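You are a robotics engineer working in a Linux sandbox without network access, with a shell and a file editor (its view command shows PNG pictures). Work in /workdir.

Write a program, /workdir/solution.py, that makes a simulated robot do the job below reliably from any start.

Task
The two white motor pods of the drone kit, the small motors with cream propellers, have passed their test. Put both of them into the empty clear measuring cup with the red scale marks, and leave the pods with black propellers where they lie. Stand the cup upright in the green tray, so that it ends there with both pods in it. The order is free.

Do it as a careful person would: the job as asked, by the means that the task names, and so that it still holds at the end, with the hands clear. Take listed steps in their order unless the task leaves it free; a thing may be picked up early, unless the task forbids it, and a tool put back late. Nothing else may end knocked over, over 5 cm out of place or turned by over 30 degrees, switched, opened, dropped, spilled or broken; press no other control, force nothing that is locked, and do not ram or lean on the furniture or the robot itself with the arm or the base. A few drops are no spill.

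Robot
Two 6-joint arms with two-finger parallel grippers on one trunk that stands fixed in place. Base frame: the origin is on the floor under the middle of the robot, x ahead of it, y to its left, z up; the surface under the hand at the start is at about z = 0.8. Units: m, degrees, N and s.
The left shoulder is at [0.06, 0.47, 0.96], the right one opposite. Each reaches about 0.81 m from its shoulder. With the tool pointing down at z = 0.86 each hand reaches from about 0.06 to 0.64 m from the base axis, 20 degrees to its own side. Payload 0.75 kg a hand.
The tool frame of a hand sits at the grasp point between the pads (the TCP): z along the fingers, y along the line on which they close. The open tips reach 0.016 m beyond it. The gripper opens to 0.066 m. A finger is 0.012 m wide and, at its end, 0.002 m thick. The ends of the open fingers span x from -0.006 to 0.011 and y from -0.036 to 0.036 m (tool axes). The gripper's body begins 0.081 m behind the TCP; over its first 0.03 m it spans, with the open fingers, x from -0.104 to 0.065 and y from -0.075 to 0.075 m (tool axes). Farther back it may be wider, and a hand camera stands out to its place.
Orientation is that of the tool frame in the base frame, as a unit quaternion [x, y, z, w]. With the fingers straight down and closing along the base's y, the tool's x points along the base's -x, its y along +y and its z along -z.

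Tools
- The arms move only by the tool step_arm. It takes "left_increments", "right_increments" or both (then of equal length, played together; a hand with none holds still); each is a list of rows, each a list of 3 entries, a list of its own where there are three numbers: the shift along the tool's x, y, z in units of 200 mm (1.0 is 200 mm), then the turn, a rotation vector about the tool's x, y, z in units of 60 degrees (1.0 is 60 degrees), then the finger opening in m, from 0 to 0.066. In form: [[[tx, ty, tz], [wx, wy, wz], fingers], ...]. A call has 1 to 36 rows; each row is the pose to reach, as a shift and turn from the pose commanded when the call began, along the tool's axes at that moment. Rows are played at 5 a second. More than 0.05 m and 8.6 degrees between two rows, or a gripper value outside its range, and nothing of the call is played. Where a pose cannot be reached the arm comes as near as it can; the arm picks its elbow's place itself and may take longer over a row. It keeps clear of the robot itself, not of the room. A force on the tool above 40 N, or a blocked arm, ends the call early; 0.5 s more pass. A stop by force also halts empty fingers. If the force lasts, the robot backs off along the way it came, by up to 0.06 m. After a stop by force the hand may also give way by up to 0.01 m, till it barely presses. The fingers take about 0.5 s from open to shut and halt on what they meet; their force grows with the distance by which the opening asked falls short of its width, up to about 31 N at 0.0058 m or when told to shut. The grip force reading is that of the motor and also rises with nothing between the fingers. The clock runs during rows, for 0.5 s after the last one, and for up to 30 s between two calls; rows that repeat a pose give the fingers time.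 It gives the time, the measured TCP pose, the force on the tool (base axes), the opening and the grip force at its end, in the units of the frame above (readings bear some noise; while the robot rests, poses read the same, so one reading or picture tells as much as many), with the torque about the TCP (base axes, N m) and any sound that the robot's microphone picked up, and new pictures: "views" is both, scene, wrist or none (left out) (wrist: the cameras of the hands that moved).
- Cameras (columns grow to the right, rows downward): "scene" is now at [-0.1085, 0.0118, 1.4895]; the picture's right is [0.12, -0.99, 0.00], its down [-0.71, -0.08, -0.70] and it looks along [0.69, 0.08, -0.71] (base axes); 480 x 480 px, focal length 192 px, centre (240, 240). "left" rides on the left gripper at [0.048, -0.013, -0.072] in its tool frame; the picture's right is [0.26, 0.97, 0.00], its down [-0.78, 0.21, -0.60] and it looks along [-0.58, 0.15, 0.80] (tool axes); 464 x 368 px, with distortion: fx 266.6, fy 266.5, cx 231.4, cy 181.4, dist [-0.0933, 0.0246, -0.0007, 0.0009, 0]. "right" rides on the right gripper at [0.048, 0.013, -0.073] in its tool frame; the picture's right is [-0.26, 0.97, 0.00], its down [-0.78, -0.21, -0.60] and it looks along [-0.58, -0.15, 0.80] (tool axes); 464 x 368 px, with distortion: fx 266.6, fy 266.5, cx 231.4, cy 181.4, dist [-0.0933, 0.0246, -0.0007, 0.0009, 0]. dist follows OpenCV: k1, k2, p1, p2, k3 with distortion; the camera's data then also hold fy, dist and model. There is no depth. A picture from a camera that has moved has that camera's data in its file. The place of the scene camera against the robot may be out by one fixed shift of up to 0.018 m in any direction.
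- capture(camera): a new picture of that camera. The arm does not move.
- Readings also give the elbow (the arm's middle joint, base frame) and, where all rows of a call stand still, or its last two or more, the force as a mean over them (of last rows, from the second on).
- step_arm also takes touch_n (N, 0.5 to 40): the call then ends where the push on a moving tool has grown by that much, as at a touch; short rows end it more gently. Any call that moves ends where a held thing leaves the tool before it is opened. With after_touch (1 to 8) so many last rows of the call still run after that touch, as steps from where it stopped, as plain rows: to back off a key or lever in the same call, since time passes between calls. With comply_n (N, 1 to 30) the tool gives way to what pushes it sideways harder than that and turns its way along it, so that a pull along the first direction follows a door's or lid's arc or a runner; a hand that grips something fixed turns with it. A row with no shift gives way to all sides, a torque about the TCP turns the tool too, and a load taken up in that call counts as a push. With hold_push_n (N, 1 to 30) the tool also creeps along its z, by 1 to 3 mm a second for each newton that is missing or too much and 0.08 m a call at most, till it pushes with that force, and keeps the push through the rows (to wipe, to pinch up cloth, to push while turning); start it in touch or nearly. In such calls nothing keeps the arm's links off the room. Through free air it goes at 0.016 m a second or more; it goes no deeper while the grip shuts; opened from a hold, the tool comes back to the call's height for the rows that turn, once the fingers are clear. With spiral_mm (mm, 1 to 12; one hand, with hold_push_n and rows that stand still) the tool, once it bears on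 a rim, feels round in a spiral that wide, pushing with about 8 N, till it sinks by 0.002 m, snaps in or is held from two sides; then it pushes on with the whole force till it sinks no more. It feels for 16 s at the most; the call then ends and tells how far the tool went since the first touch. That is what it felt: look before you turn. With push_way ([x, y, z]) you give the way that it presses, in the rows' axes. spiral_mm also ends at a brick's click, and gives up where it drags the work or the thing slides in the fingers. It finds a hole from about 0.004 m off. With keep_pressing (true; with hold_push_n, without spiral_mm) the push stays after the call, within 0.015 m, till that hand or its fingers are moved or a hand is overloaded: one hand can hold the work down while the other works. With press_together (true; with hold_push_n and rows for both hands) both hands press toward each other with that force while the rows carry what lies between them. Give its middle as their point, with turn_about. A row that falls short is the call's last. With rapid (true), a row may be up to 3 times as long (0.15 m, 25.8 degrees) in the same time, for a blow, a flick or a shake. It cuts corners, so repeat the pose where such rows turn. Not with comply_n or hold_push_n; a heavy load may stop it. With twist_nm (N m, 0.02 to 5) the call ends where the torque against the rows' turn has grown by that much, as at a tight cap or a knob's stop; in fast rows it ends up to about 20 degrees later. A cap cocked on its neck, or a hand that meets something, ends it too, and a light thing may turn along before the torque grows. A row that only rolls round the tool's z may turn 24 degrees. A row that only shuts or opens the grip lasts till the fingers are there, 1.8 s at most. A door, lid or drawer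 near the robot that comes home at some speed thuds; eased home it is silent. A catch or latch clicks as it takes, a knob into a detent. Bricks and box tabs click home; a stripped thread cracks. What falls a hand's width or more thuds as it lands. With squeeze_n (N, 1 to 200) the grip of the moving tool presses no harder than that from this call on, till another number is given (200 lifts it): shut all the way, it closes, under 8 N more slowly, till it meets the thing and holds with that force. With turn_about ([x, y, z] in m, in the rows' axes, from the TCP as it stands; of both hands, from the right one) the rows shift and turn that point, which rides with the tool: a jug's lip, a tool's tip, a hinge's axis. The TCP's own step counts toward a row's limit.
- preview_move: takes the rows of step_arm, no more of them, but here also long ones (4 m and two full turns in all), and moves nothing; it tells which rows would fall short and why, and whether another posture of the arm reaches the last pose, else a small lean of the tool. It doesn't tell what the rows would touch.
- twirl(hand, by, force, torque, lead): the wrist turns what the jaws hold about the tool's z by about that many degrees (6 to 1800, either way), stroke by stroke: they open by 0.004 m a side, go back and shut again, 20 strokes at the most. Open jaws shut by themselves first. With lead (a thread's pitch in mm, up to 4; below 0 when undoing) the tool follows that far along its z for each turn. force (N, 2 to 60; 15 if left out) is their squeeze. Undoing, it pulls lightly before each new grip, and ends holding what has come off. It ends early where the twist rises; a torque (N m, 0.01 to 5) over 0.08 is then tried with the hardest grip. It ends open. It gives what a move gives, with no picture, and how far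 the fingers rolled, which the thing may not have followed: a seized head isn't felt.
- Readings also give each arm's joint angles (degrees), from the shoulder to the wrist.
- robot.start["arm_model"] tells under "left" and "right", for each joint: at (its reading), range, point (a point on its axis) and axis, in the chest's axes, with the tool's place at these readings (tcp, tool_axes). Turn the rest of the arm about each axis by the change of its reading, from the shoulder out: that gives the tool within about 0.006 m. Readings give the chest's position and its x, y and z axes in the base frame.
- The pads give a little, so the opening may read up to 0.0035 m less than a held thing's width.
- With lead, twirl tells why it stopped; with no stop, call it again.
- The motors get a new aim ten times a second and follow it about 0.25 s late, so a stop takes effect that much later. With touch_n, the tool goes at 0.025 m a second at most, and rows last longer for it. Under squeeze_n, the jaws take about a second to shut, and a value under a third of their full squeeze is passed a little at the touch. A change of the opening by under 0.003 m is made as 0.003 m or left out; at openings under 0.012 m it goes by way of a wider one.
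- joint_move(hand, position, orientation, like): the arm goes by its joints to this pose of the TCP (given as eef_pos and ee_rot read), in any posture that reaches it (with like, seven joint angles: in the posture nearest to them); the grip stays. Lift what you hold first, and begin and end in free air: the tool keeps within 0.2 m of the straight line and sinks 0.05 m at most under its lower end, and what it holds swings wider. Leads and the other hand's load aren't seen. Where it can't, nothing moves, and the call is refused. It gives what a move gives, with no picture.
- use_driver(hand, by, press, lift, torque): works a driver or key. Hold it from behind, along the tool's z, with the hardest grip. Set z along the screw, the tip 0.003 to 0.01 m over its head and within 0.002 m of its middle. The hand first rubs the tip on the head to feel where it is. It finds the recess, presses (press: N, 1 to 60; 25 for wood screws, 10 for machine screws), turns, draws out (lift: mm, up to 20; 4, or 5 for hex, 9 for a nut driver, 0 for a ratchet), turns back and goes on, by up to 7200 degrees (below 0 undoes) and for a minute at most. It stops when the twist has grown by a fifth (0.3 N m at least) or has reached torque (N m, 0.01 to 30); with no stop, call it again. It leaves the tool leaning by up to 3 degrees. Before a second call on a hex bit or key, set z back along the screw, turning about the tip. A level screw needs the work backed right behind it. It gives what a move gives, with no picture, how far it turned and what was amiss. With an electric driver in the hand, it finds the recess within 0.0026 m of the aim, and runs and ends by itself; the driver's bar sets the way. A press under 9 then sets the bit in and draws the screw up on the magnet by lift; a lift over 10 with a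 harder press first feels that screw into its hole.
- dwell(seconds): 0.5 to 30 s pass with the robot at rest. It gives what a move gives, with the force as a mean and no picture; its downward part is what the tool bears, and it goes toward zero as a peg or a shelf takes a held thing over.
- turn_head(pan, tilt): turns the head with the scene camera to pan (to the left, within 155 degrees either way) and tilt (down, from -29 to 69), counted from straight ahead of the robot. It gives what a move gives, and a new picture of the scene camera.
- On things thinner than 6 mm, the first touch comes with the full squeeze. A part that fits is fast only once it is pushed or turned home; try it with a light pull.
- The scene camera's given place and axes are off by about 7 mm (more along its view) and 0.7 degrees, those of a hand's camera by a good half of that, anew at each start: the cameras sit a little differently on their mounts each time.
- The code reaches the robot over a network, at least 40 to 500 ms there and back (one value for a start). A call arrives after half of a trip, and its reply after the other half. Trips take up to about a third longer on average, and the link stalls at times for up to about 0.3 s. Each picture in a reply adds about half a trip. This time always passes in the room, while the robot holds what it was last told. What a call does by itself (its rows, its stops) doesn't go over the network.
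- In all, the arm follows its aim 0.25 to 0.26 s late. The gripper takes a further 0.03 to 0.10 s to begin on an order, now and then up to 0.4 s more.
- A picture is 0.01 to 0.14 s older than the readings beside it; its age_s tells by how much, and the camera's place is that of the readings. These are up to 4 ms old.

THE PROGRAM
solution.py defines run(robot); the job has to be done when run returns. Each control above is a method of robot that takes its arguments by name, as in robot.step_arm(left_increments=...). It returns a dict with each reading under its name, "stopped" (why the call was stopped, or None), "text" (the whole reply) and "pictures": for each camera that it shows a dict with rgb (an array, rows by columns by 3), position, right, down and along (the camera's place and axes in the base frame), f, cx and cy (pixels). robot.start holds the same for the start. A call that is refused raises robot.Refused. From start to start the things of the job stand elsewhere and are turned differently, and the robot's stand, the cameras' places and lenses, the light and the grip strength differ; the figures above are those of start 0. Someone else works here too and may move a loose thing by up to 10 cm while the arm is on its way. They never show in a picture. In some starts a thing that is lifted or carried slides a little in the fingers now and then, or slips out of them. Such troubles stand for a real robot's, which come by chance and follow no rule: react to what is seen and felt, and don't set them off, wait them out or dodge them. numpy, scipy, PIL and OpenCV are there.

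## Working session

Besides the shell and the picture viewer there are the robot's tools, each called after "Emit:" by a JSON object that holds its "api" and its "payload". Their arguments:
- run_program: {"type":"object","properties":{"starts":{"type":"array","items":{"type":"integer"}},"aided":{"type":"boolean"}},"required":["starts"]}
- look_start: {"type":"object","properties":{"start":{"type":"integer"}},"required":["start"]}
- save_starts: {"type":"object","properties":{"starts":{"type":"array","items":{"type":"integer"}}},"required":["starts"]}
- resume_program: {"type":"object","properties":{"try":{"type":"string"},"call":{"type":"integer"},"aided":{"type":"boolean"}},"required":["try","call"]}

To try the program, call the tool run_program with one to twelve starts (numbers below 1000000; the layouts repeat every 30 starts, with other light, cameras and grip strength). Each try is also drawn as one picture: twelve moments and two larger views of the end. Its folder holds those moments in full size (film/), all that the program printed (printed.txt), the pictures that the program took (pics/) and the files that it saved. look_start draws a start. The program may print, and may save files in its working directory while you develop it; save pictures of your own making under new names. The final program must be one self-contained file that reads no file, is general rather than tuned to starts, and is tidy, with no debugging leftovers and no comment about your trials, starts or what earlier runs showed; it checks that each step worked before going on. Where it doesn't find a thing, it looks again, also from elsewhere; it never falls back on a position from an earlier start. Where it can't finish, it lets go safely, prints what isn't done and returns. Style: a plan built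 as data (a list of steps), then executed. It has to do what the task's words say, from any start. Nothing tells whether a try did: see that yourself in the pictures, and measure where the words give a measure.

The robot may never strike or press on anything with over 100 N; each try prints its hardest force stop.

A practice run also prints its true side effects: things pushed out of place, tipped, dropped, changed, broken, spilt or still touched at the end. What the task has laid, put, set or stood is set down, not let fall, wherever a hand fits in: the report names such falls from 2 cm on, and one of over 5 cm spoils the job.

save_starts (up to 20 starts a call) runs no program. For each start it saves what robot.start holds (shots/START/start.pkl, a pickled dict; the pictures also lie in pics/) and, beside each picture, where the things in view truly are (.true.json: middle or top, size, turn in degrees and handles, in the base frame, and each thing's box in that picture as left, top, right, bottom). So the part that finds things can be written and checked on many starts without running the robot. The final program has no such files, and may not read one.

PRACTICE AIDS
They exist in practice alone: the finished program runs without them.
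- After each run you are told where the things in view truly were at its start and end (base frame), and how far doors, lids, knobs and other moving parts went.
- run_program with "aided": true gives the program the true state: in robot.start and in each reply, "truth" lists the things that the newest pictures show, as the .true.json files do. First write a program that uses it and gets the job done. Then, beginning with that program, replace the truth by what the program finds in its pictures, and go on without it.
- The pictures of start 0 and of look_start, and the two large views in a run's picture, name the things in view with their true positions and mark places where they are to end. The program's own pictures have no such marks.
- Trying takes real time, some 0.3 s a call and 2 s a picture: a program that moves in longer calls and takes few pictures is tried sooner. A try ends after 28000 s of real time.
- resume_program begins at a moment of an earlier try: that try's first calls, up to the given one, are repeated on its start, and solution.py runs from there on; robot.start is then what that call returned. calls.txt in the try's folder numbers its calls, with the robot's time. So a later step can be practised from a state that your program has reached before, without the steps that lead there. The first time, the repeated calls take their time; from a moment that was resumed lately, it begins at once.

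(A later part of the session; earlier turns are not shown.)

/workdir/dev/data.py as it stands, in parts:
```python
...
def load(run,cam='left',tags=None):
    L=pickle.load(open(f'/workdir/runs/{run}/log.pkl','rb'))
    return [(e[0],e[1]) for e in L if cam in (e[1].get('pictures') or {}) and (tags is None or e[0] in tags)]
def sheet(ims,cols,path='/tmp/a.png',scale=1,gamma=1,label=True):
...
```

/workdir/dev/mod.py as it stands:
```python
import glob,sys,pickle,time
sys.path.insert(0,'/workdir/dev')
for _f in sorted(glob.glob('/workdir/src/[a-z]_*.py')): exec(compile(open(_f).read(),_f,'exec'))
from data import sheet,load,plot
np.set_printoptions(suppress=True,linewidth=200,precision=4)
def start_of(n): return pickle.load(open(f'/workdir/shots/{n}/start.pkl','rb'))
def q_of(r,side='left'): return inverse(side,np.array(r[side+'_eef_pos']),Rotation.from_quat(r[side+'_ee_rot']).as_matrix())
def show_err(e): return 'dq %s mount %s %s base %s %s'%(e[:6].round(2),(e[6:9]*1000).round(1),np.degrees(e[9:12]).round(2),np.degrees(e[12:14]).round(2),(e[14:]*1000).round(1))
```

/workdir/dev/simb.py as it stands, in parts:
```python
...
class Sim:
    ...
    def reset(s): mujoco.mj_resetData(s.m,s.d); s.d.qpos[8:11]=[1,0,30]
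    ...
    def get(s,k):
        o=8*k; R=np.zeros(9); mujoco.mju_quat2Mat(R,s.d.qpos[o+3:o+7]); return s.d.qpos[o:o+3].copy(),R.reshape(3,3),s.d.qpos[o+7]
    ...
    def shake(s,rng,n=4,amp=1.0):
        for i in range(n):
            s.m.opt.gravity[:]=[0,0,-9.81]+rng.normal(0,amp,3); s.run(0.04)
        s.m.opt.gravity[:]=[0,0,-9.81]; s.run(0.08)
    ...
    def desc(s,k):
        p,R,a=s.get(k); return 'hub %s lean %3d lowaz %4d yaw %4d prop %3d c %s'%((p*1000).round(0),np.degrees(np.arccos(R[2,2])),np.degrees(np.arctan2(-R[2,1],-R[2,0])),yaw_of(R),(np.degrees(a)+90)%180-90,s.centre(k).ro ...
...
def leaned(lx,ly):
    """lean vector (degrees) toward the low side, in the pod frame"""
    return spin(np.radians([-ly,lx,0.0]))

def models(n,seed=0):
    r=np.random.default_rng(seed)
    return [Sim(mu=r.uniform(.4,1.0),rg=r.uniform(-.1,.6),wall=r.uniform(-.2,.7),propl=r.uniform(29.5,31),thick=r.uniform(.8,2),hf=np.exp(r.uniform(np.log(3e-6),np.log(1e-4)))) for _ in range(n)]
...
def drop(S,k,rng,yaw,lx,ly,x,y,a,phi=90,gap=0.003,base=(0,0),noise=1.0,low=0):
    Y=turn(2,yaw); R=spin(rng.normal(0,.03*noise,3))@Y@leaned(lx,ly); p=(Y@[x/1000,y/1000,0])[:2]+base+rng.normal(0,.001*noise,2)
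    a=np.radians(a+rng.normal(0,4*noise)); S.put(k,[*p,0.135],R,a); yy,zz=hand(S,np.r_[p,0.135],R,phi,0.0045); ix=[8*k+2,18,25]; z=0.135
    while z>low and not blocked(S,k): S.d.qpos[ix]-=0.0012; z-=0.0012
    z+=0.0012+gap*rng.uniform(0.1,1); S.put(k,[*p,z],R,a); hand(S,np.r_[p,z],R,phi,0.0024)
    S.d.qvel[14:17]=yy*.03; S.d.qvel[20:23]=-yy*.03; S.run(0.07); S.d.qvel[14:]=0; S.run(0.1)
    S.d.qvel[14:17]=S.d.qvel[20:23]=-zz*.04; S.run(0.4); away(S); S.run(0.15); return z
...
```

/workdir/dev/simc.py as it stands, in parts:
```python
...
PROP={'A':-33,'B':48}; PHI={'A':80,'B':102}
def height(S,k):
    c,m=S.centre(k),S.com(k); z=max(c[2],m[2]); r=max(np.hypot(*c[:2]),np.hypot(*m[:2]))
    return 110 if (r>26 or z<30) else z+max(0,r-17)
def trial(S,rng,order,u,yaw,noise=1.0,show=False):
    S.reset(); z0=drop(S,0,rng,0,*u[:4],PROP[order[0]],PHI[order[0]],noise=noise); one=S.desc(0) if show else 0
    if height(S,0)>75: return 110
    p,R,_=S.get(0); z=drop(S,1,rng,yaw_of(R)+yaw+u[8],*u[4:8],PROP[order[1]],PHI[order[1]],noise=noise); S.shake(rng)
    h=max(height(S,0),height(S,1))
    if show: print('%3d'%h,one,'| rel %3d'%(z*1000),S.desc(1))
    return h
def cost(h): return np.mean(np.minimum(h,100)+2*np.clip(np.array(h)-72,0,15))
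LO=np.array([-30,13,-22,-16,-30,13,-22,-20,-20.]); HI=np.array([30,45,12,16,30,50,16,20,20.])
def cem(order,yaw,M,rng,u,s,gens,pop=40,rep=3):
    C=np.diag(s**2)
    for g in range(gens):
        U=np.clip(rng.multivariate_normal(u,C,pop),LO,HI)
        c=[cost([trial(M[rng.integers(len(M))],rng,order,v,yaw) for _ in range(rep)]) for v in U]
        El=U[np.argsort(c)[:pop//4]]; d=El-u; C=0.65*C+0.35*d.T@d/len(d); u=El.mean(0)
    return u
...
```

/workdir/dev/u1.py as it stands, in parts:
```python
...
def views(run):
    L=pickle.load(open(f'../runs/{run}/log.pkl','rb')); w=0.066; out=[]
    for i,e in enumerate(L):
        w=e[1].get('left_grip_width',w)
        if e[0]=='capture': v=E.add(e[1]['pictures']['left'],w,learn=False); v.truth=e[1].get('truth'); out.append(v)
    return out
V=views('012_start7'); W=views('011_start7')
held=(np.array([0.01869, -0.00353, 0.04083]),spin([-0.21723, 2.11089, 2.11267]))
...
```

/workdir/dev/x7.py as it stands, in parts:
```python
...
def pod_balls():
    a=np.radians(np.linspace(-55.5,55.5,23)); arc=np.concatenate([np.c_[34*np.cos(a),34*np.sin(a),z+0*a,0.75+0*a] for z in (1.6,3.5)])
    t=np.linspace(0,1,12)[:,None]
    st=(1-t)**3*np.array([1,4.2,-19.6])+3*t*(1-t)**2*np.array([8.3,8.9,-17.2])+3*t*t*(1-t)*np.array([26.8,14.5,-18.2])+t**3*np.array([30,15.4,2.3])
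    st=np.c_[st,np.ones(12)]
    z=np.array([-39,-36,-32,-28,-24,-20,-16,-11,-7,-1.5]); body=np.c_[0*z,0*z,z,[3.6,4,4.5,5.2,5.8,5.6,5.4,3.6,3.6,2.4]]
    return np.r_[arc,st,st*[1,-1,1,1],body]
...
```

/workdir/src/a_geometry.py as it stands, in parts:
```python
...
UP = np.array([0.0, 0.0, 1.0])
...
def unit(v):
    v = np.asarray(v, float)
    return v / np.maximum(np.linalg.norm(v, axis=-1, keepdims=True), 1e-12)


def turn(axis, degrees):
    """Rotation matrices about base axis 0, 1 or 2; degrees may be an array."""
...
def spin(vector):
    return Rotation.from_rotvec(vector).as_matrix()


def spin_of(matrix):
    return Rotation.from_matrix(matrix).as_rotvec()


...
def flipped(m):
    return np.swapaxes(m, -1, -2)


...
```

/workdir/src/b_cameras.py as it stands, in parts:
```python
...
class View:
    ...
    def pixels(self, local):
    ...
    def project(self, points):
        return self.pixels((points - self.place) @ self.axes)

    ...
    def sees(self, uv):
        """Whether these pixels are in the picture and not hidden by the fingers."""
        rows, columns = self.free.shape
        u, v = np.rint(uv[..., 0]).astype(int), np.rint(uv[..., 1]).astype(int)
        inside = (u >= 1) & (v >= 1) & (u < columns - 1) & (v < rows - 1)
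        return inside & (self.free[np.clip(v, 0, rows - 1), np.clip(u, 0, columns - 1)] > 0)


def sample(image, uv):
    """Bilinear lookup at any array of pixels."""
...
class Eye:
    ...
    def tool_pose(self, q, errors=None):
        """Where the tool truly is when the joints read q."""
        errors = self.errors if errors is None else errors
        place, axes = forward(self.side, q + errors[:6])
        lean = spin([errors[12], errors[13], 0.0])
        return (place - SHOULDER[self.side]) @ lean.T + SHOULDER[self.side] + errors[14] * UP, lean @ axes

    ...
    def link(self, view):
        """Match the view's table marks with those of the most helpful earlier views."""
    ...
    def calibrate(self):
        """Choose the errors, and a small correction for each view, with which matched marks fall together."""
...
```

```bash
cd /workdir/dev; cat > simd.py <<'E'
from simc import *
import simc
M=models(32,3); rng=np.random.default_rng(int(sys.argv[1])); t=time.time()
C=[('AB',0,[-17.5, 21.9, -14.6, 3.9, -26.6, 14.8, -18.5, -7.4, -13.7]),('AB',40,[-18.4, 24.7, -12.9, 0.3, -5.9, 30.2, -13.5, 4.5, -2.5]),('AB',-160,[19.6, 33.0, -15.7, -3.6, -1.1, 29.4, -11.8, 14.8, 8.3]),
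   ('BA',-160,[-20.3, 16.9, -8.5, -7.3, -2.6, 14.7, -10.8, 0.0, 8.3]),('BA',40,[-3.2, 18.0, -6.4, -6.1, -27.5, 17.4, -19.5, 2.4, 16.0]),('BA',0,[-3.2, 18.0, -6.4, -6.1, -27.5, 17.4, -19.5, -5, 0])]
simc.LO[:]=[-40,13,-25,-16,-45,13,-28,-20,-35]; simc.HI[8]=35
for order,yaw,u in C[int(sys.argv[1])::2]:
    u=cem(order,yaw,M,rng,np.array(u),np.array([7,5,2.5,2.5,8,5,4,4,10.]),14,40,6)
    h=[trial(S,rng,order,u,yaw) for S in M*4]; h2=[trial(S,rng,order,u,yaw,2.0) for S in M*4]
    print(order,yaw,u.round(1).tolist(),'cost %.1f'%cost(h),np.percentile(h,[10,50,75,90,97,100]).round(0),np.percentile(h2,[10,50,75,90,97,100]).round(0),int(time.time()-t))
    for S in M[:4]: trial(S,rng,order,u,yaw,show=True)
    sys.stdout.flush()
E
(OMP_NUM_THREADS=1 timeout 570 python simd.py 0 > /tmp/ab.txt 2>&1 &) ; OMP_NUM_THREADS=1 timeout 560 python simd.py 1 > /tmp/ba.txt 2>&1; sleep 15; cat /tmp/ab.txt /tmp/ba.txt
```

```text
AB 0 [-16.8, 19.3, -13.5, 2.2, -26.7, 16.3, -15.4, -5.2, -10.5] cost 66.4 [64. 65. 66. 68. 71. 88.] [ 64.  66.  69.  83.  89. 110.] 152
 63 hub [-9.  6. 81.] lean  13 lowaz  -50 yaw  -18 prop  24 c [ 3.  6. 60.] | rel  91 hub [-15.   1.  81.] lean   6 lowaz   56 yaw  -24 prop  28 c [-3. -7. 62.]
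 64 hub [-10.   5.  80.] lean  11 lowaz  -45 yaw  -12 prop  14 c [ 2.  5. 60.] | rel  87 hub [-15.  -1.  83.] lean   2 lowaz  108 yaw  -26 prop  56 c [-1. -8. 64.]
 63 hub [-9.  7. 80.] lean  15 lowaz  -53 yaw  -20 prop  13 c [ 3.  6. 60.] | rel  88 hub [-16.   2.  82.] lean   6 lowaz   67 yaw  -34 prop  30 c [-5. -8. 63.]
 64 hub [-8.  6. 80.] lean  16 lowaz  -51 yaw  -25 prop  13 c [ 4.  5. 59.] | rel  85 hub [-15.   3.  82.] lean   2 lowaz   93 yaw  -41 prop  57 c [-5. -8. 64.]
AB -160 [23.8, 31.1, -14.0, -1.3, -8.9, 21.3, -10.8, 14.5, 16.7] cost 69.1 [ 66.  68.  69.  69.  70. 110.] [ 67.  68.  69. 110. 110. 110.] 267
 67 hub [-6.  9. 56.] lean 137 lowaz   61 yaw  -13 prop  61 c [ -8. -13.  65.] | rel  94 hub [17. -6. 82.] lean   2 lowaz  155 yaw -170 prop  72 c [ 2. -8. 64.]
 67 hub [-6. 10. 56.] lean 136 lowaz   51 yaw   -2 prop  54 c [-10. -13.  63.] | rel  92 hub [18. -3. 83.] lean   1 lowaz  -18 yaw -177 prop  78 c [ 3. -4. 64.]
 70 hub [-8. 10. 59.] lean 133 lowaz   83 yaw  -28 prop  83 c [ -4. -10.  71.] | rel 117 hub [ 17. -11.  84.] lean  17 lowaz  155 yaw  158 prop  42 c [-1. -2. 71.]
 65 hub [-8.  8. 54.] lean 137 lowaz   54 yaw    9 prop  59 c [ -5. -15.  61.] | rel  94 hub [19. -1. 83.] lean   2 lowaz  145 yaw -152 prop  62 c [ 5. -7. 65.]
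BA 40 [-8.8, 14.3, -8.7, -8.3, -23.2, 21.9, -19.9, 3.8, 17.8] cost 68.1 [66. 68. 69. 71. 72. 77.] [ 65.  68.  71.  76.  86. 100.] 405
 71 hub [-9. -3. 71.] lean  32 lowaz  132 yaw  -11 prop -73 c [ 10. -13.  61.] | rel 101 hub [-7. -2. 80.] lean  40 lowaz  125 yaw   26 prop  47 c [15.  0. 72.]
 64 hub [-10.  -0.  73.] lean  24 lowaz   94 yaw  -16 prop  88 c [  3. -12.  57.] | rel 107 hub [  9. -15.  83.] lean   0 lowaz   41 yaw   91 prop -42 c [ 8. -0. 64.]
 67 hub [-11.  -2.  74.] lean  24 lowaz  107 yaw  -15 prop -89 c [  4. -13.  59.] | rel 104 hub [-3. -6. 85.] lean  12 lowaz   93 yaw   53 prop -19 c [ 9.  5. 67.]
 65 hub [-8. -2. 71.] lean  26 lowaz   92 yaw   -6 prop  89 c [  6. -12.  55.] | rel 102 hub [-0. -7. 83.] lean   6 lowaz   72 yaw   68 prop -25 c [ 7.  5. 64.]
AB 40 [-14.2, 23.2, -13.3, 2.4, -17.8, 29.1, -13.2, 1.8, -15.5] cost 66.3 [65. 66. 67. 68. 70. 77.] [ 65.  67.  70.  83.  90. 110.] 142
 64 hub [-9.  6. 80.] lean  16 lowaz  -54 yaw  -20 prop  11 c [ 3.  7. 59.] | rel  95 hub [-17.   2.  82.] lean   0 lowaz  -47 yaw  -33 prop  57 c [-5. -6. 64.]
 65 hub [-9. 13. 82.] lean   8 lowaz  -33 yaw  -37 prop  45 c [ 2.  6. 62.] | rel 103 hub [-11.   2.  82.] lean  13 lowaz  115 yaw  -30 prop  37 c [  1. -10.  66.]
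 65 hub [-9.  8. 80.] lean  15 lowaz  -51 yaw  -27 prop  16 c [ 3.  6. 60.] | rel  94 hub [-18.   2.  83.] lean   2 lowaz -123 yaw  -35 prop  72 c [-5. -6. 65.]
 68 hub [-10.   5.  78.] lean  19 lowaz  -57 yaw  -16 prop  -5 c [ 3.  7. 58.] | rel  96 hub [-20.  -1.  82.] lean  18 lowaz  147 yaw  -31 prop  76 c [ -5. -13.  69.]
BA -160 [-22.2, 13.9, -5.9, -7.9, -16.6, 14.1, -20.4, -1.5, 14.8] cost 67.0 [64. 65. 67. 69. 74. 87.] [ 64.  67.  71.  89. 100. 110.] 281
 63 hub [-8. -6. 72.] lean  28 lowaz  115 yaw    8 prop -82 c [ 12. -10.  59.] | rel  92 hub [ 7. 15. 81.] lean   5 lowaz   11 yaw -133 prop -30 c [-2.  6. 62.]
 63 hub [-10.  -2.  73.] lean  26 lowaz  111 yaw  -13 prop -80 c [  6. -14.  59.] | rel  90 hub [13. 10. 82.] lean   4 lowaz   -6 yaw -155 prop -14 c [ 1.  5. 62.]
 65 hub [-12.  -2.  76.] lean  21 lowaz   86 yaw    0 prop  74 c [ 3. -9. 58.] | rel 107 hub [12.  9. 83.] lean  11 lowaz   86 yaw -158 prop -13 c [-3.  7. 65.]
 64 hub [-9. -2. 72.] lean  27 lowaz  111 yaw  -17 prop -79 c [  5. -15.  58.] | rel  90 hub [17. 11. 82.] lean   9 lowaz  -97 yaw -173 prop -14 c [ 2.  6. 64.]
BA 0 [-8.3, 16.6, -13.6, -4.7, -28.0, 16.9, -14.3, 0.1, 26.3] cost 74.8 [69. 72. 73. 75. 78. 98.] [68. 71. 74. 80. 86. 95.] 417
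 72 hub [-11.  -2.  73.] lean  31 lowaz  116 yaw   -3 prop  87 c [  7. -11.  60.] | rel  98 hub [-8.  3. 83.] lean  32 lowaz  129 yaw    7 prop  41 c [13. -1. 72.]
 68 hub [-13.  -4.  78.] lean  21 lowaz   87 yaw    9 prop  57 c [ 2. -8. 60.] | rel  95 hub [-9.  1. 81.] lean  28 lowaz  119 yaw   15 prop  40 c [11. -1. 69.]
 68 hub [-16.   1.  77.] lean  35 lowaz  120 yaw   -9 prop  74 c [  2. -10.  66.] | rel 133 hub [-5. -9. 86.] lean   8 lowaz  111 yaw   60 prop -80 c [ 6.  4. 69.]
 70 hub [-12.   0.  73.] lean  26 lowaz   92 yaw   -6 prop  75 c [  2. -10.  57.] | rel  96 hub [-7.  5. 83.] lean  25 lowaz  123 yaw   -2 prop  34 c [12. -2. 70.]
```

```bash
cd /workdir/dev; cat > sime.py <<'E'
from simc import *
def balls(a):
    t=np.radians(np.linspace(-55,55,25)); arc=np.c_[34*np.cos(t),34*np.sin(t),2.6+0*t,1.2+0*t]
    B=pod_balls(); r=np.r_[np.linspace(-28.3,-5,8),np.linspace(5,28.3,8)]
    return np.r_[arc,B[46:],np.c_[r*np.cos(a),r*np.sin(a),-1+0*r,2.2+0*r]]
G=np.arange(-90,91.); GX,GY=np.meshgrid(G,G,indexing='ij'); RAD=np.array([1.2,2.2,4,5.8])
def plan(others,a,phi,yaws,margin=0.5,sig=1.2,wc=0.5):
    d=np.hypot(GX,GY); H=[]
    for r in RAD+margin:
        h=np.where(d<28-r,(d+r-22.8)/.065,np.where(d<29+r,80+np.sqrt(np.maximum(r*r-np.maximum(abs(d-28.5)-.5,0)**2,0))*.8,0))
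        for b in others:
            s=(r+b[3])**2-(GX-b[0])**2-(GY-b[1])**2; h=np.where(s>0,np.maximum(h,b[2]+.8*np.sqrt(abs(s))),h)
        H.append(h)
    H=np.array(H,np.float32); Wn=np.lib.stride_tricks.sliding_window_view(H,(35,35),(1,2))
    z=np.array([np.cos(np.radians(phi)),np.sin(np.radians(phi)),0]); x=np.cross(UP,z); tip=np.array([22.7,-25.3,2.6])+4*z
    F=np.array([[*(tip-b*z+s*(5+.365*b)*x-(5.5+.35*b)*UP),1.2] for b in (1,4,7,10,14,18,24) for s in (-1,-.5,0,.5,1)])
    B=np.r_[balls(a),F]; cls=np.abs(B[:,3:]-RAD).argmin(1); com=np.array([3,0,-18.]); best=(1e9,)
    g=np.arange(-17,18.); gx,gy=np.meshgrid(g,g,indexing='ij')
    for lx in np.arange(-32,33,8):
      for ly in np.arange(6,47,8):
        L=leaned(lx,ly)
        if (L@z)[2]>-0.21: continue
        for yaw in yaws:
            R=turn(2,yaw)@L; P=(B[:,:3]-com)@R.T; i=np.rint(P[:,:2]).astype(int)+90-17
            h=(Wn[cls,i[:,0],i[:,1]]-P[:,2,None,None].astype(np.float32)).max(0); c=R@[12,0,-.5]
            s=cv2.GaussianBlur(h,(0,0),sig)+wc*c[2]+np.maximum(np.hypot(gx+c[0],gy+c[1])-14,0)+np.maximum(np.hypot(gx,gy)-14,0); k=np.unravel_index(s.argmin(),s.shape)
            if s[k]<best[0]: hub=np.r_[gx[k],gy[k],cv2.GaussianBlur(h,(0,0),sig)[k]]-R@com; best=(s[k],yaw,lx,ly,*(turn(2,-yaw)@hub))
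    return best
def trial2(S,rng,props,phis,noise=1.0,u0=None,show=False,yaws=np.arange(-180,180,10),**kw):
    S.reset(); u=u0 or plan([],np.radians(props[0]),phis[0],[0],**kw); drop(S,0,rng,*u[1:6],props[0],phis[0],noise=noise); one=S.desc(0)
    if height(S,0)>78: return 110
    p,R,a=S.get(0); B=balls(a); B[:,:3]=B[:,:3]@R.T+p*1000+rng.normal(0,.4,3)
    v=plan(B,np.radians(props[1]),phis[1],yaws,**kw); z=drop(S,1,rng,*v[1:6],props[1],phis[1],noise=noise); S.shake(rng); h=max(height(S,0),height(S,1))
    if show: print('%3d'%h,np.round(u[1:]).astype(int),one,'|',np.round(v).astype(int),'rel %3d'%(z*1000),S.desc(1))
    return h
if __name__=='__main__':
    M=models(40,5); rng=np.random.default_rng(1); t=time.time(); order=sys.argv[1]
    pr=[PROP[k] for k in order]; ph=[PHI[k] for k in order]
    h=[trial2(S,rng,pr,ph,show=i<5) for i,S in enumerate(M)]; print(order,np.sort(h).round().astype(int),time.time()-t)
    if order=='AB': h=[trial2(S,rng,pr,ph,show=i<5,u0=(0,0,-16,20,-13.5,2.2,0)) for i,S in enumerate(M)]; print('fixed first',np.sort(h).round().astype(int))
    else: h=[trial2(S,rng,rng.uniform(-90,90,2),ph) for i,S in enumerate(M*2)]; print('random',np.sort(h).round().astype(int))
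E
(OMP_NUM_THREADS=1 timeout 570 python sime.py AB > /tmp/ab.txt 2>&1 &) ; OMP_NUM_THREADS=1 timeout 560 python sime.py BA > /tmp/ba.txt 2>&1; cat /tmp/ab.txt /tmp/ba.txt
```

```text
 72 [  0   0  14 -17   5  85] hub [-17.   7.  82.] lean   3 lowaz  -15 yaw  -29 prop  11 c [-5.  1. 62.] | [ 80 -30  -8  14 -13  -8  96] rel  96 hub [-23.   3.  83.] lean  23 lowaz  143 yaw  -34 prop  44 c [ -8. -12.  71.]
 70 [  0   0  14 -17   5  85] hub [-16.   8.  82.] lean   6 lowaz  -22 yaw  -25 prop   8 c [-4.  3. 62.] | [ 78 -30  -8  14 -12  -9  93] rel  94 hub [-15.   1.  83.] lean  24 lowaz  130 yaw  -31 prop  45 c [ -2. -14.  70.]
 68 [  0   0  14 -17   5  85] hub [-14.   7.  81.] lean   9 lowaz  -43 yaw  -17 prop   1 c [-1.  5. 61.] | [ 72 -40 -16  14 -12  -9  86] rel  83 hub [-15.   1.  83.] lean  18 lowaz  129 yaw  -35 prop  46 c [ -3. -13.  68.]
 72 [  0   0  14 -17   5  85] hub [-14.   7.  81.] lean   8 lowaz  -25 yaw  -22 prop   4 c [-2.  4. 61.] | [ 75 -40  -8  14 -12  -9  90] rel  93 hub [-24.  -3.  84.] lean  17 lowaz  165 yaw  -25 prop  63 c [ -7. -12.  70.]
 69 [  0   0  14 -17   5  85] hub [-14.   9.  82.] lean   6 lowaz  -18 yaw  -27 prop   6 c [-3.  3. 62.] | [ 74 -40 -16  14 -17  -9  86] rel  91 hub [-24.  -0.  84.] lean  10 lowaz -171 yaw  -28 prop  26 c [-8. -9. 68.]
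AB [64 65 66 66 67 67 67 67 68 68 68 68 68 68 68 68 68 68 68 68 69 69 69 70 70 70 70 70 70 70 70 71 71 71 72 72 72 73 75 85] 9.683599710464478
 66 [  0 -16  20 -14   2   0] hub [-9.  7. 80.] lean  13 lowaz  -53 yaw  -23 prop  12 c [ 4.  6. 60.] | [ 68 -30  -8  14 -12  -6  84] rel  92 hub [-12.   1.  82.] lean  16 lowaz  118 yaw  -32 prop  43 c [  0. -12.  66.]
 67 [  0 -16  20 -14   2   0] hub [-9.  5. 78.] lean  20 lowaz  -56 yaw  -17 prop  -8 c [ 3.  7. 58.] | [ 72 -40 -16  14 -12  -9  86] rel  87 hub [-13.   1.  82.] lean  22 lowaz  118 yaw  -41 prop  47 c [ -3. -15.  67.]
 67 [  0 -16  20 -14   2   0] hub [-10.   6.  81.] lean  14 lowaz  -52 yaw  -17 prop  15 c [ 2.  7. 60.] | [ 69 -30  -8  14 -12  -6  85] rel  87 hub [-13.   0.  83.] lean  17 lowaz  123 yaw  -26 prop  40 c [  1. -12.  68.]
 67 [  0 -16  20 -14   2   0] hub [-9.  5. 80.] lean  18 lowaz  -54 yaw  -15 prop   8 c [ 3.  7. 60.] | [ 69 -30  -8  14 -10  -8  86] rel  86 hub [-12.  -2.  83.] lean  18 lowaz  123 yaw  -28 prop  44 c [  2. -14.  67.]
 64 [  0 -16  20 -14   2   0] hub [-10.   5.  80.] lean  17 lowaz  -53 yaw  -13 prop   7 c [ 2.  7. 60.] | [ 68 -30  -8  14 -11  -7  85] rel  87 hub [-15.   0.  83.] lean   8 lowaz   77 yaw  -29 prop  28 c [-4. -9. 64.]
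fixed first [64 64 64 64 64 65 65 65 65 65 65 65 65 65 66 66 66 66 66 66 67 67 67 67 67 67 67 67 68 68 68 68 68 68 69 69 70 70 71 71]
 69 [  0   0  14 -13  -5  81] hub [-14.  -3.  79.] lean  19 lowaz   87 yaw    4 prop  47 c [ 1. -8. 61.] | [  75 -180    0   14  -10    9   93] rel  93 hub [ 13. -13.  84.] lean  23 lowaz  115 yaw  167 prop  36 c [-3. -3. 70.]
 66 [  0   0  14 -13  -5  81] hub [-10.  -2.  75.] lean  22 lowaz   68 yaw   -1 prop  51 c [ 2. -9. 56.] | [ 70 170   0  14 -15   8  87] rel  89 hub [15. -7. 84.] lean   9 lowaz   97 yaw  167 prop -16 c [ 0. -1. 66.]
 72 [  0   0  14 -13  -5  81] hub [-10.  -5.  79.] lean  17 lowaz   69 yaw    6 prop  39 c [ 3. -8. 60.] | [ 73 170   0  14 -14  10  91] rel  92 hub [ 11. -14.  90.] lean  12 lowaz  104 yaw  164 prop  -8 c [-3. -6. 73.]
 69 [  0   0  14 -13  -5  81] hub [-10.  -3.  77.] lean  21 lowaz   69 yaw    3 prop  48 c [ 3. -9. 58.] | [ 71 170   0  14 -16   9  89] rel  91 hub [ 13. -12.  87.] lean  11 lowaz   94 yaw  168 prop -11 c [-2. -5. 69.]
 70 [  0   0  14 -13  -5  81] hub [-10.  -3.  78.] lean  20 lowaz   69 yaw    0 prop  41 c [ 3. -9. 58.] | [ 71 170   0  14 -15   7  89] rel  91 hub [ 11. -12.  88.] lean  16 lowaz   95 yaw  163 prop  -4 c [-2. -3. 71.]
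BA [64 65 65 65 65 65 66 66 67 67 67 67 67 67 68 68 68 69 69 69 69 69 69 70 70 70 70 71 71 71 71 71 72 72 72 73 73 73 73 78] 10.01171350479126
random [63 64 64 64 65 65 65 65 66 66 66 66 66 66 67 67 67 67 67 67 67 67 68 68 68 68 68 68 68 68 68 68 68 68 68 69 69 69 69 69 70 70 70 70 70 70 70 71 71 71 71 71 72 72 72 72 72 72 72 72 72 73 73 73 73 73
 73 73 73 73 74 74 74 74 75 76 76 77 79 80]
```

```bash
cd /workdir/dev; cat > u2.py <<'E'
from podgeo import *
def chans(v,scale):
    if not hasattr(v,'ch'): v.ch={}
    if scale not in v.ch:
        c=v.rgb.astype(np.float32); L=np.log(c[...,2]*.5+c[...,1]*.4+c[...,0]*.1+10); W=1.6*np.log(c[...,0]+20)-0.6*np.log(c[...,2]+20)
        v.ch[scale]=[cv2.GaussianBlur(a,(0,0),0.55*scale) for a in (-L,W)]
    return v.ch[scale]
def tube(P,ra,rb,across=None):
    T=unit(np.gradient(P,axis=0)); b=unit(np.cross(T,across if across is not None else [.1,1,.2])); a=np.cross(b,T)
    return np.stack([P,a*np.reshape(ra,(-1,1)),b*np.reshape(rb,(-1,1))],1)
S0=dict(R=34,cx=0,za=2.6,al=54,ah=1.75,at=.65,x0=3,y0=5.5,z0=-19.3,x1=10,y1=9.2,z1=-17.2,x2=26.8,y2=14.5,z2=-18.2,be=27,z3=1,sr=1.0,b0=4.0,b1=4.6,b2=5.3,b3=5.7,b4=5.6,ring=-23,pz=-1,pw=3.2,pp=18,hub=-1,hr=2.2,tip=29.5,mot=3.5,clip=-42,sy=0,ay=0)
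def parts(s,ang=None):
    g=type('g',(),s); a=np.radians(np.linspace(-g.al,g.al,25)); arc=np.c_[g.cx+g.R*np.cos(a),g.ay+g.R*np.sin(a),g.za+0*a]
    t=np.linspace(0.08,.96,13)[:,None]; e=np.array([g.cx+g.R*np.cos(np.radians(g.be)),g.R*np.sin(np.radians(g.be)),g.z3])
    st=(1-t)**3*np.array([g.x0,g.y0,g.z0])+3*t*(1-t)**2*np.array([g.x1,g.y1,g.z1])+3*t*t*(1-t)*np.array([g.x2,g.y2,g.z2])+t**3*e
    dark=[tube(arc,g.ah,g.at,UP),tube(st+[0,g.sy,0],g.sr,g.sr),tube(st*[1,-1,1]+[0,g.sy,0],g.sr,g.sr)]
    z=np.linspace(-36,-13,12); r=np.interp(z,[-36,-31,-26,-20,-13],[g.b0,g.b1,g.b2,g.b3,g.b4]); pale=[tube(np.c_[0*z,0*z,z],r,r)]
    hub=np.array([[[0,0,g.hub],g.hr*np.eye(3)[i],g.hr*np.eye(3)[(i+1)%3]] for i in range(3)]); pale.append(hub)
    if ang is not None:
        r=np.linspace(6,27,8); w=g.pw*np.interp(r,[6,13,20,27],[.7,1,.95,.65])
        for A in (ang,ang+180): pale.append(tube(np.c_[r,0*r,g.pz+0*r],w,.5,[0,np.cos(np.radians(g.pp)),np.sin(np.radians(g.pp))])@turn(2,A).T)
    d,p=np.concatenate(dark),np.concatenate(pale); return np.r_[d,p]/1000,len(d)
def probes(v,pose,E,scale):
    ray=E[:,0]-(v.place-pose[0])@pose[1]; n=unit(np.cross(np.cross(E[:,1],E[:,2])*1e6,ray)); r=np.hypot((n*E[:,1]).sum(1),(n*E[:,2]).sum(1))
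    d=scale*np.linalg.norm(ray,axis=1)/v.focal[0]; i=np.maximum(r-d,0); o=np.maximum(r,.6*d)+d
    return E[:,0]+np.stack([-o,-i,i,o])[...,None]*n
def contrast(v,pr,nd,places,axes,scale):
    M=flipped(axes)@v.axes; loc=pr.reshape(-1,3).astype(np.float32)@M.astype(np.float32)+((places-v.place)@v.axes).astype(np.float32)[:,None]
    uv=v.pixels(loc).reshape(len(places),4,-1,2); ch=chans(v,scale); x=np.concatenate([sample(ch[0],uv[:,:,:nd]),sample(ch[1],uv[:,:,nd:])],2)
    a,b=np.tanh((x[:,1]-x[:,0])/.5),np.tanh((x[:,2]-x[:,3])/.5); ok=v.sees(uv[:,0])&v.sees(uv[:,3])
    return (a+b+2*np.minimum(a,b))/4*ok,ok
def climb(score,spread,rounds,count=96,seed=0):
    rng=np.random.default_rng(seed); mean=np.zeros(len(spread)); C=np.diag(np.square(spread))
    for _ in range(rounds):
        X=rng.multivariate_normal(mean,C,count); el=X[np.argsort(-score(X))[:count//8]]; d=el-mean; C=.45*C+.55*d.T@d/len(d); mean=el.mean(0)
    return mean
MID=np.array([.014,0,-.01])
def moved(pose,X):
    R=pose[1]@spin(X[...,3:6]/.025); return pose[0]+pose[1]@MID+X[...,:3]-R@MID,R
def fit(V,pose,s,ang,scales=(2,1),spread=.0006):
    E,nd=parts(s,ang)
    for sc in scales:
        PR=[probes(v,pose,E,sc) for v in V]; f=lambda X:sum(contrast(v,pr,nd,*moved(pose,X),sc)[0].mean(1) for v,pr in zip(V,PR))
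        pose=moved(pose,climb(f,[spread*sc]*6,10))
    return pose
def value(V,pose,s,ang,sc=1):
    E,nd=parts(s,ang); return sum(contrast(v,probes(v,pose,E,sc),nd,pose[0][None],pose[1][None],sc)[0].mean() for v in V)
def overlay(v,pose,s,ang,k=5,half=75):
    E,nd=parts(s,ang); pr=probes(v,pose,E,0); c=v.project(pose[0]+pose[1]@[.01,0,-.015]); M=np.array([[k,0,k*(half-c[0])],[0,k,k*(half-c[1])]],float)
    im=cv2.warpAffine(v.rgb,M,(2*half*k,)*2,flags=cv2.INTER_CUBIC); im=(255*(im/255.)**.7).astype(np.uint8)
    for u in v.project(pr[[0,3]]@pose[1].T+pose[0]).reshape(-1,2): cv2.circle(im,tuple(int(round(x)) for x in M@np.r_[u,1]),1,(255,0,0),-1)
    return im
if __name__=='__main__':
    import u1
    E7=pickle.load(open('/tmp/eye7.pkl','rb')); V=[v for k,v in enumerate(E7.views[:28]) if k not in (0,24,13,27,9)]; PO,_=pickle.load(open('podposes7.pkl','rb'))
    for v in u1.V[4:]: E7.views.append(v); E7.link(v)
    E7.calibrate(); E7.calibrate(); print(show_err(E7.errors))
    hp=lambda v:(lambda p,R:(p+R@u1.held[0],R@u1.held[1]))(*u1.E.tool_pose(v.q))
    D=[[V,PO[0],-33,1],[V,PO[1],48,1],[u1.V[4:],(np.array([.3665,.2445,.88]),turn(2,160)),48,6],[[u1.W[5]],hp(u1.W[5]),48,6],[[u1.V[0]],hp(u1.V[0]),48,3]]
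    s=dict(S0); t=time.time()
    for d in D: d[1]=fit(d[0],d[1],s,d[2],(4,3,2,1) if len(d[0])<9 else (2,1))
    for it in range(5):
        keys=[k for k in s if k not in('al','ring','tip','mot','clip','hub')]; st=np.array([{'be':.7,'pp':6,'x1':.8,'x2':.8,'z1':.5,'z2':.5,'x0':.5}.get(k,.15) for k in keys])
        tot=lambda s:sum(w*value(V_,p,s,a) for V_,p,a,w in D)
        for k,h in zip(keys,st):
            c=[tot({**s,k:s[k]+h*m}) for m in (-2,-1,0,1,2)]; q=np.polyfit([-2,-1,0,1,2],c,2); s[k]+=h*(np.clip(-q[1]/2/q[0],-2,2) if q[0]<0 else np.argmax(c)-2)
        for d in D:
            d[1]=fit(d[0],d[1],s,d[2],(1,),.0003); A=d[2]+np.arange(-4,5,1.); d[2]=A[np.argmax([value(d[0],d[1],s,a) for a in A])]
        print(it,round(tot(s),2),{k:round(float(s[k]),1) for k in keys},[d[2] for d in D],int(time.time()-t))
    pickle.dump((s,D),open('/tmp/shape.pkl','wb'))
    sheet([overlay(*x,k=3) for x in [(V[8],D[0][1],s,D[0][2]),(V[19],D[0][1],s,D[0][2]),(V[9],D[1][1],s,D[1][2]),(D[2][0][0],D[2][1],s,48),(D[2][0][2],D[2][1],s,48),(D[3][0][0],D[3][1],s,48)]],3)
E
python u2.py
```

```text
dq [-0.   -0.28  0.13 -0.52 -1.69 -3.66] mount [-4.3 -2.   3. ] [-0.29 -0.35  0.06] base [-0.08  0.51] [0.5]
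0 30.13 {'R': 34.0, 'cx': 0.0, 'za': 2.3, 'ah': 1.4, 'at': 0.7, 'x0': 2.0, 'y0': 5.7, 'z0': -19.0, 'x1': 9.7, 'y1': 8.9, 'z1': -16.7, 'x2': 26.3, 'y2': 14.2, 'z2': -18.2, 'be': 26.6, 'z3': 1.3, 'sr': 1.1, 'b0': 4.3, 'b1': 4.9, 'b2': 5.0, 'b3': 5.5, 'b4': 5.8, 'pz': -1.3, 'pw': 3.5, 'pp': 6.0, 'hr': 2.3, 'sy': -0.0, 'ay': 0.1} [np.float64(-33.0), np.float64(52.0), np.float64(49.0), np.float64(46.0), np.float64(48.0)] 3
1 32.98 {'R': 34.0, 'cx': 0.0, 'za': 2.2, 'ah': 1.5, 'at': 0.7, 'x0': 1.4, 'y0': 6.0, 'z0': -18.7, 'x1': 9.9, 'y1': 8.7, 'z1': -16.2, 'x2': 26.0, 'y2': 13.9, 'z2': -18.2, 'be': 26.5, 'z3': 1.6, 'sr': 1.1, 'b0': 4.5, 'b1': 5.1, 'b2': 5.3, 'b3': 5.5, 'b4': 5.8, 'pz': -1.5, 'pw': 3.8, 'pp': -6.0, 'hr': 2.4, 'sy': -0.1, 'ay': 0.2} [np.float64(-33.0), np.float64(54.0), np.float64(49.0), np.float64(45.0), np.float64(48.0)] 5
2 34.4 {'R': 34.0, 'cx': 0.0, 'za': 2.1, 'ah': 1.5, 'at': 0.7, 'x0': 1.3, 'y0': 6.0, 'z0': -18.8, 'x1': 9.8, 'y1': 8.7, 'z1': -15.8, 'x2': 25.6, 'y2': 13.6, 'z2': -18.3, 'be': 26.8, 'z3': 1.7, 'sr': 1.2, 'b0': 4.6, 'b1': 5.1, 'b2': 5.4, 'b3': 5.4, 'b4': 5.6, 'pz': -1.5, 'pw': 4.1, 'pp': -18.0, 'hr': 2.7, 'sy': -0.1, 'ay': 0.2} [np.float64(-33.0), np.float64(55.0), np.float64(49.0), np.float64(47.0), np.float64(47.0)] 7
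3 34.62 {'R': 34.0, 'cx': 0.0, 'za': 2.0, 'ah': 1.6, 'at': 0.7, 'x0': 1.3, 'y0': 6.0, 'z0': -19.1, 'x1': 9.9, 'y1': 8.9, 'z1': -15.5, 'x2': 25.5, 'y2': 13.4, 'z2': -18.5, 'be': 27.0, 'z3': 1.9, 'sr': 1.2, 'b0': 4.7, 'b1': 5.2, 'b2': 5.4, 'b3': 5.4, 'b4': 5.6, 'pz': -1.5, 'pw': 4.3, 'pp': -16.8, 'hr': 2.7, 'sy': -0.1, 'ay': 0.2} [np.float64(-32.0), np.float64(55.0), np.float64(49.0), np.float64(48.0), np.float64(47.0)] 10
4 34.71 {'R': 34.0, 'cx': 0.0, 'za': 2.0, 'ah': 1.6, 'at': 0.7, 'x0': 1.4, 'y0': 6.1, 'z0': -19.3, 'x1': 10.0, 'y1': 9.0, 'z1': -15.2, 'x2': 25.5, 'y2': 13.2, 'z2': -18.6, 'be': 27.1, 'z3': 2.0, 'sr': 1.1, 'b0': 4.7, 'b1': 5.2, 'b2': 5.4, 'b3': 5.3, 'b4': 5.7, 'pz': -1.5, 'pw': 4.4, 'pp': -16.5, 'hr': 2.7, 'sy': -0.1, 'ay': 0.2} [np.float64(-32.0), np.float64(55.0), np.float64(49.0), np.float64(48.0), np.float64(47.0)] 12
```

View /tmp/a.png

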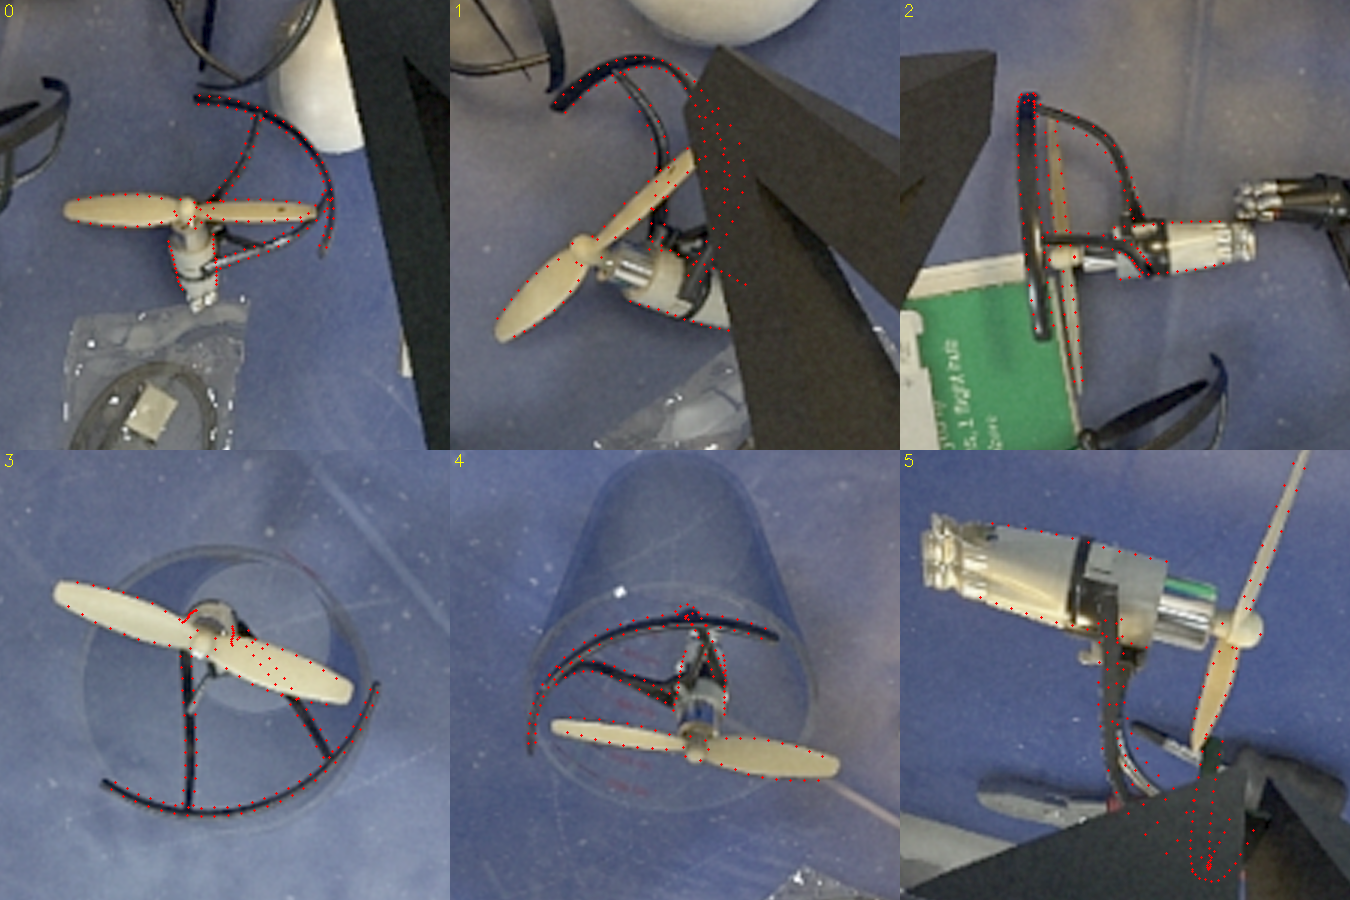

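```bash
cd /workdir/dev; cat > u3.py <<'E'
from u2 import *
import u1
s,D=pickle.load(open('/tmp/shape.pkl','rb'))
for d in D: print(d[1][0],d[1][1][:,2].round(2),d[1][1][:,0].round(2),round(value(d[0],d[1],s,d[2])/len(d[0]),2))
cup=np.array([.357,.2511,.8])
for v in u1.W[3:]+u1.V[:2]:
    p,R=u1.E.tool_pose(v.q); p0=(p+R@u1.held[0],R@u1.held[1]); out=[]
    tr=min([t for t in v.truth if t['name']=='propeller'],key=lambda t:np.linalg.norm(t['centre']-p0[0]))
    print('truth',np.array(tr['centre'])+[.005,.001,0],tr['axis'])
    for k in range(3):
        rng=np.random.default_rng(k); ps=fit([v],moved(p0,rng.normal(0,.001,6)),s,48,(4,3,2,1))
        print('   ',ps[0],ps[1][:,2].round(2),'in tool',(R.T@(ps[0]-p)*1000).round(1),np.degrees(spin_of(p0[1].T@ps[1])).round(1),'pinch',(R.T@(ps[0]+ps[1]@[.0227,-.0253,.002]-p)*1000).round(1),round(value([v],ps,s,48),3))
print(u1.held[0])
E
python u3.py
```

```text
[0.5917 0.1251 0.8203] [0.77 0.47 0.43] [ 0.43 -0.88  0.2 ] 0.42
[0.647  0.1886 0.8034] [-0.02  1.   -0.07] [0.65 0.07 0.76] 0.36
[0.3666 0.2443 0.8814] [-0.06 -0.03  1.  ] [-0.87  0.49 -0.04] 0.58
[0.6214 0.1898 0.9028] [ 0.02  1.   -0.07] [0.65 0.04 0.76] 0.33
[0.3647 0.2485 0.9343] [-0.16 -0.32  0.93] [-0.95  0.29 -0.07] 0.29
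truth [0.648 0.187 0.805] [-0.01, 1.0, -0.08]
    [0.6504 0.1887 0.8037] [-0.03  0.99 -0.13] in tool [14.2 -3.  41.9] [ 0.1 -4.3  4.9] pinch [-5.   0.7 14.1] 0.258
    [0.6475 0.1886 0.8023] [-0.01  0.99 -0.11] in tool [17.5 -3.1 41.4] [ 0.1 -3.   1.2] pinch [-0.   0.1 12.4] 0.284
    [0.6482 0.1887 0.8015] [-0.01  0.99 -0.12] in tool [17.4 -3.  42.4] [-0.  -2.9 -1.6] pinch [ 1.3  0.2 12.5] 0.265
truth [0.649 0.187 0.805] [0.03, 1.0, -0.08]
    [0.6499 0.1896 0.8026] [ 0.03  1.   -0.08] in tool [16.9 -3.  42.1] [-0.5 -0.1  1.1] pinch [-0.7 -0.7 13.1] 0.237
    [0.6498 0.1897 0.8027] [ 0.03  1.   -0.08] in tool [16.9 -3.  42. ] [-0.4 -0.1  1.2] pinch [-0.7 -0.7 13. ] 0.237
    [0.6498 0.1897 0.8027] [ 0.02  1.   -0.08] in tool [16.9 -3.  42. ] [-0.4 -0.1  1.1] pinch [-0.6 -0.7 12.9] 0.238
truth [0.619 0.187 0.906] [0.02, 1.0, -0.09]
    [0.6176 0.1896 0.9053] [ 0.03  0.99 -0.11] in tool [18.  -3.3 39.1] [-1.7 -1.1 -0.2] pinch [ 1.1 -0.1  9.8] 0.339
    [0.6175 0.1896 0.9053] [ 0.03  0.99 -0.11] in tool [18.1 -3.3 39. ] [-1.7 -1.1 -0.2] pinch [ 1.2 -0.   9.6] 0.338
    [0.6185 0.1897 0.9047] [ 0.02  0.99 -0.1 ] in tool [17.7 -3.1 40.1] [-1.3 -0.8 -0.4] pinch [ 0.9 -0.2 10.6] 0.339
truth [0.364 0.248 0.933] [-0.2, -0.3, 0.93]
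    [0.3658 0.2502 0.9349] [-0.15 -0.33  0.93] in tool [17.5 -1.9 39.2] [ 0.2 -1.5  3. ] pinch [-1.   0.7 10.7] 0.28
    [0.3659 0.2505 0.935 ] [-0.15 -0.33  0.93] in tool [17.6 -1.9 38.9] [ 0.1 -1.7  2.9] pinch [-0.8  0.8 10.4] 0.278
    [0.3651 0.2492 0.9345] [-0.16 -0.32  0.93] in tool [17.  -1.8 40.4] [ 0.4 -1.3  3.2] pinch [-1.7  0.6 12. ] 0.282
truth [0.364 0.246 0.888] [-0.24, -0.14, 0.96]
    [0.3634 0.2468 0.8901] [-0.21 -0.07  0.97] in tool [15.2  4.6 40.4] [ 12.4   7.9 -11.5] pinch [ 4.6 -2.   8.7] 0.26
    [0.363  0.2459 0.8898] [-0.22 -0.07  0.97] in tool [14.9  4.7 41.3] [ 12.5   8.2 -11.4] pinch [ 4.2 -2.1  9.7] 0.26
    [0.3667 0.2457 0.8877] [-0.2  -0.4   0.89] in tool [18.2  2.  41.9] [-5.1 -0.4 -2.1] pinch [ 2.2  6.5 12.1] 0.122
[ 0.0187 -0.0035  0.0408]
```

```bash
cd /workdir; ls runs/012_start7 runs/012_start7/film; cd dev; python - <<'E'
from mod import *
import glob
L=pickle.load(open('../runs/008_start7/log.pkl','rb')); print(len(L))
import os
for run in ('006_start7','005_start7','004_start6'):
    try:
        D=load(run,cam='right',tags=['fingR']); print(run,len(D))
        if D: sheet([D[k][1]['pictures']['right']['rgb'] for k in (0,2,4,6,8,10)],3,gamma=.6); break
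    except Exception as e: print(e)
E
```

```text
runs/012_start7:
calls.txt
film
film.png
log.pkl
out.txt
pics
printed.txt
solution.py

runs/012_start7/film:
00_0s.png
01_6s.png
02_19s.png
03_25s.png
04_36s.png
05_42s.png
06_53s.png
07_58s.png
08_75s.png
09_82s.png
10_93s.png
11_95s.png
40
006_start7 0
005_start7 4
list index out of range
004_start6 0
```

View /tmp/a.png

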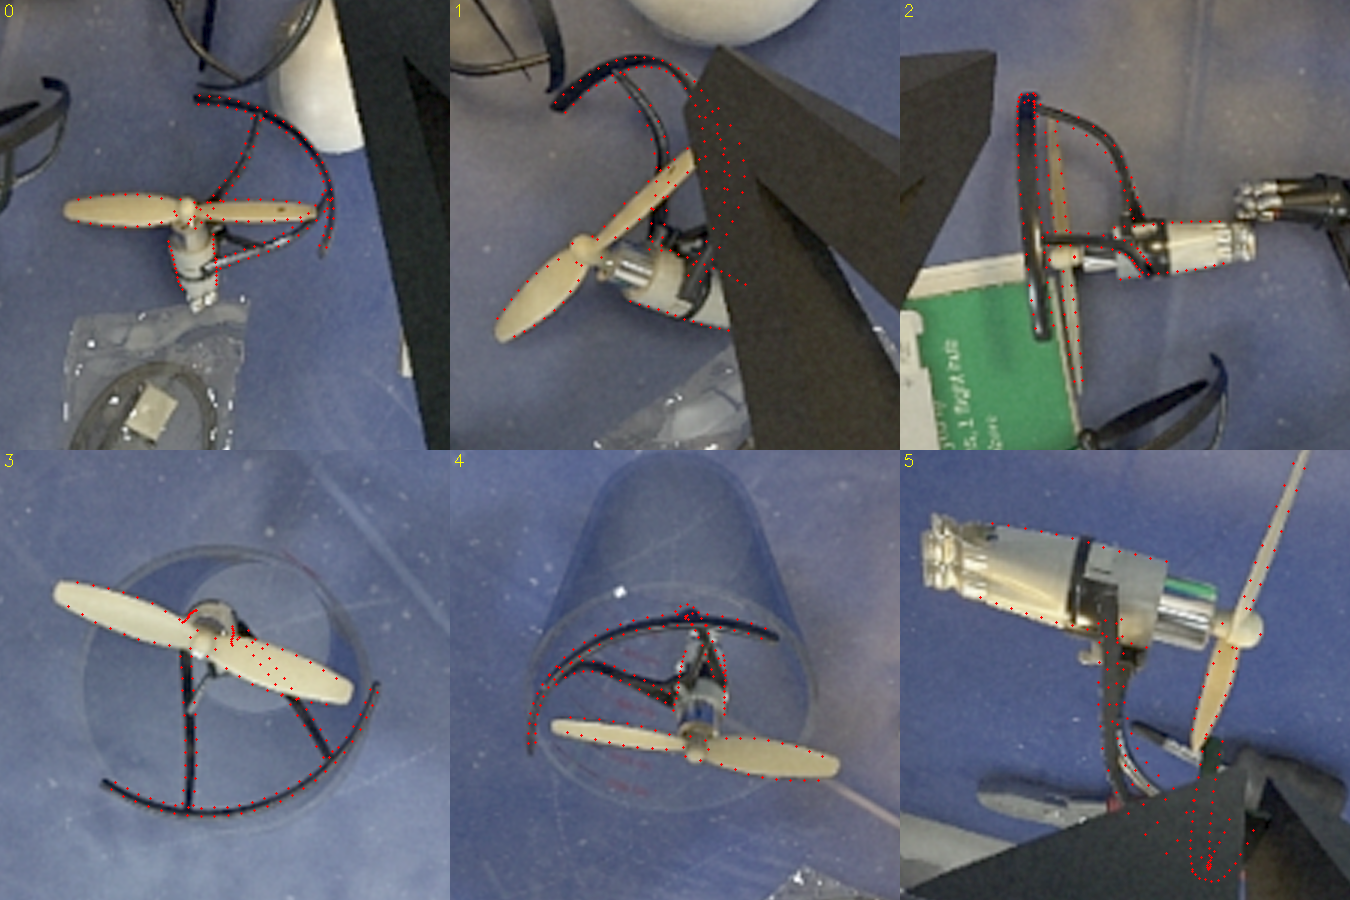

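```bash
cd /workdir/dev; python - <<'E'
from mod import *
D=load('005_start7',cam='right',tags=['fingR']); ims=[d[1]['pictures']['right']['rgb'] for d in D]
f=[cv2.resize(cv2.imread(f'../runs/012_start7/film/{n}.png')[:,:,::-1],(464,368),interpolation=cv2.INTER_AREA) for n in ('03_25s','04_36s')]
sheet(ims+f,3,gamma=.6)
E
```

```text
(no output)
```

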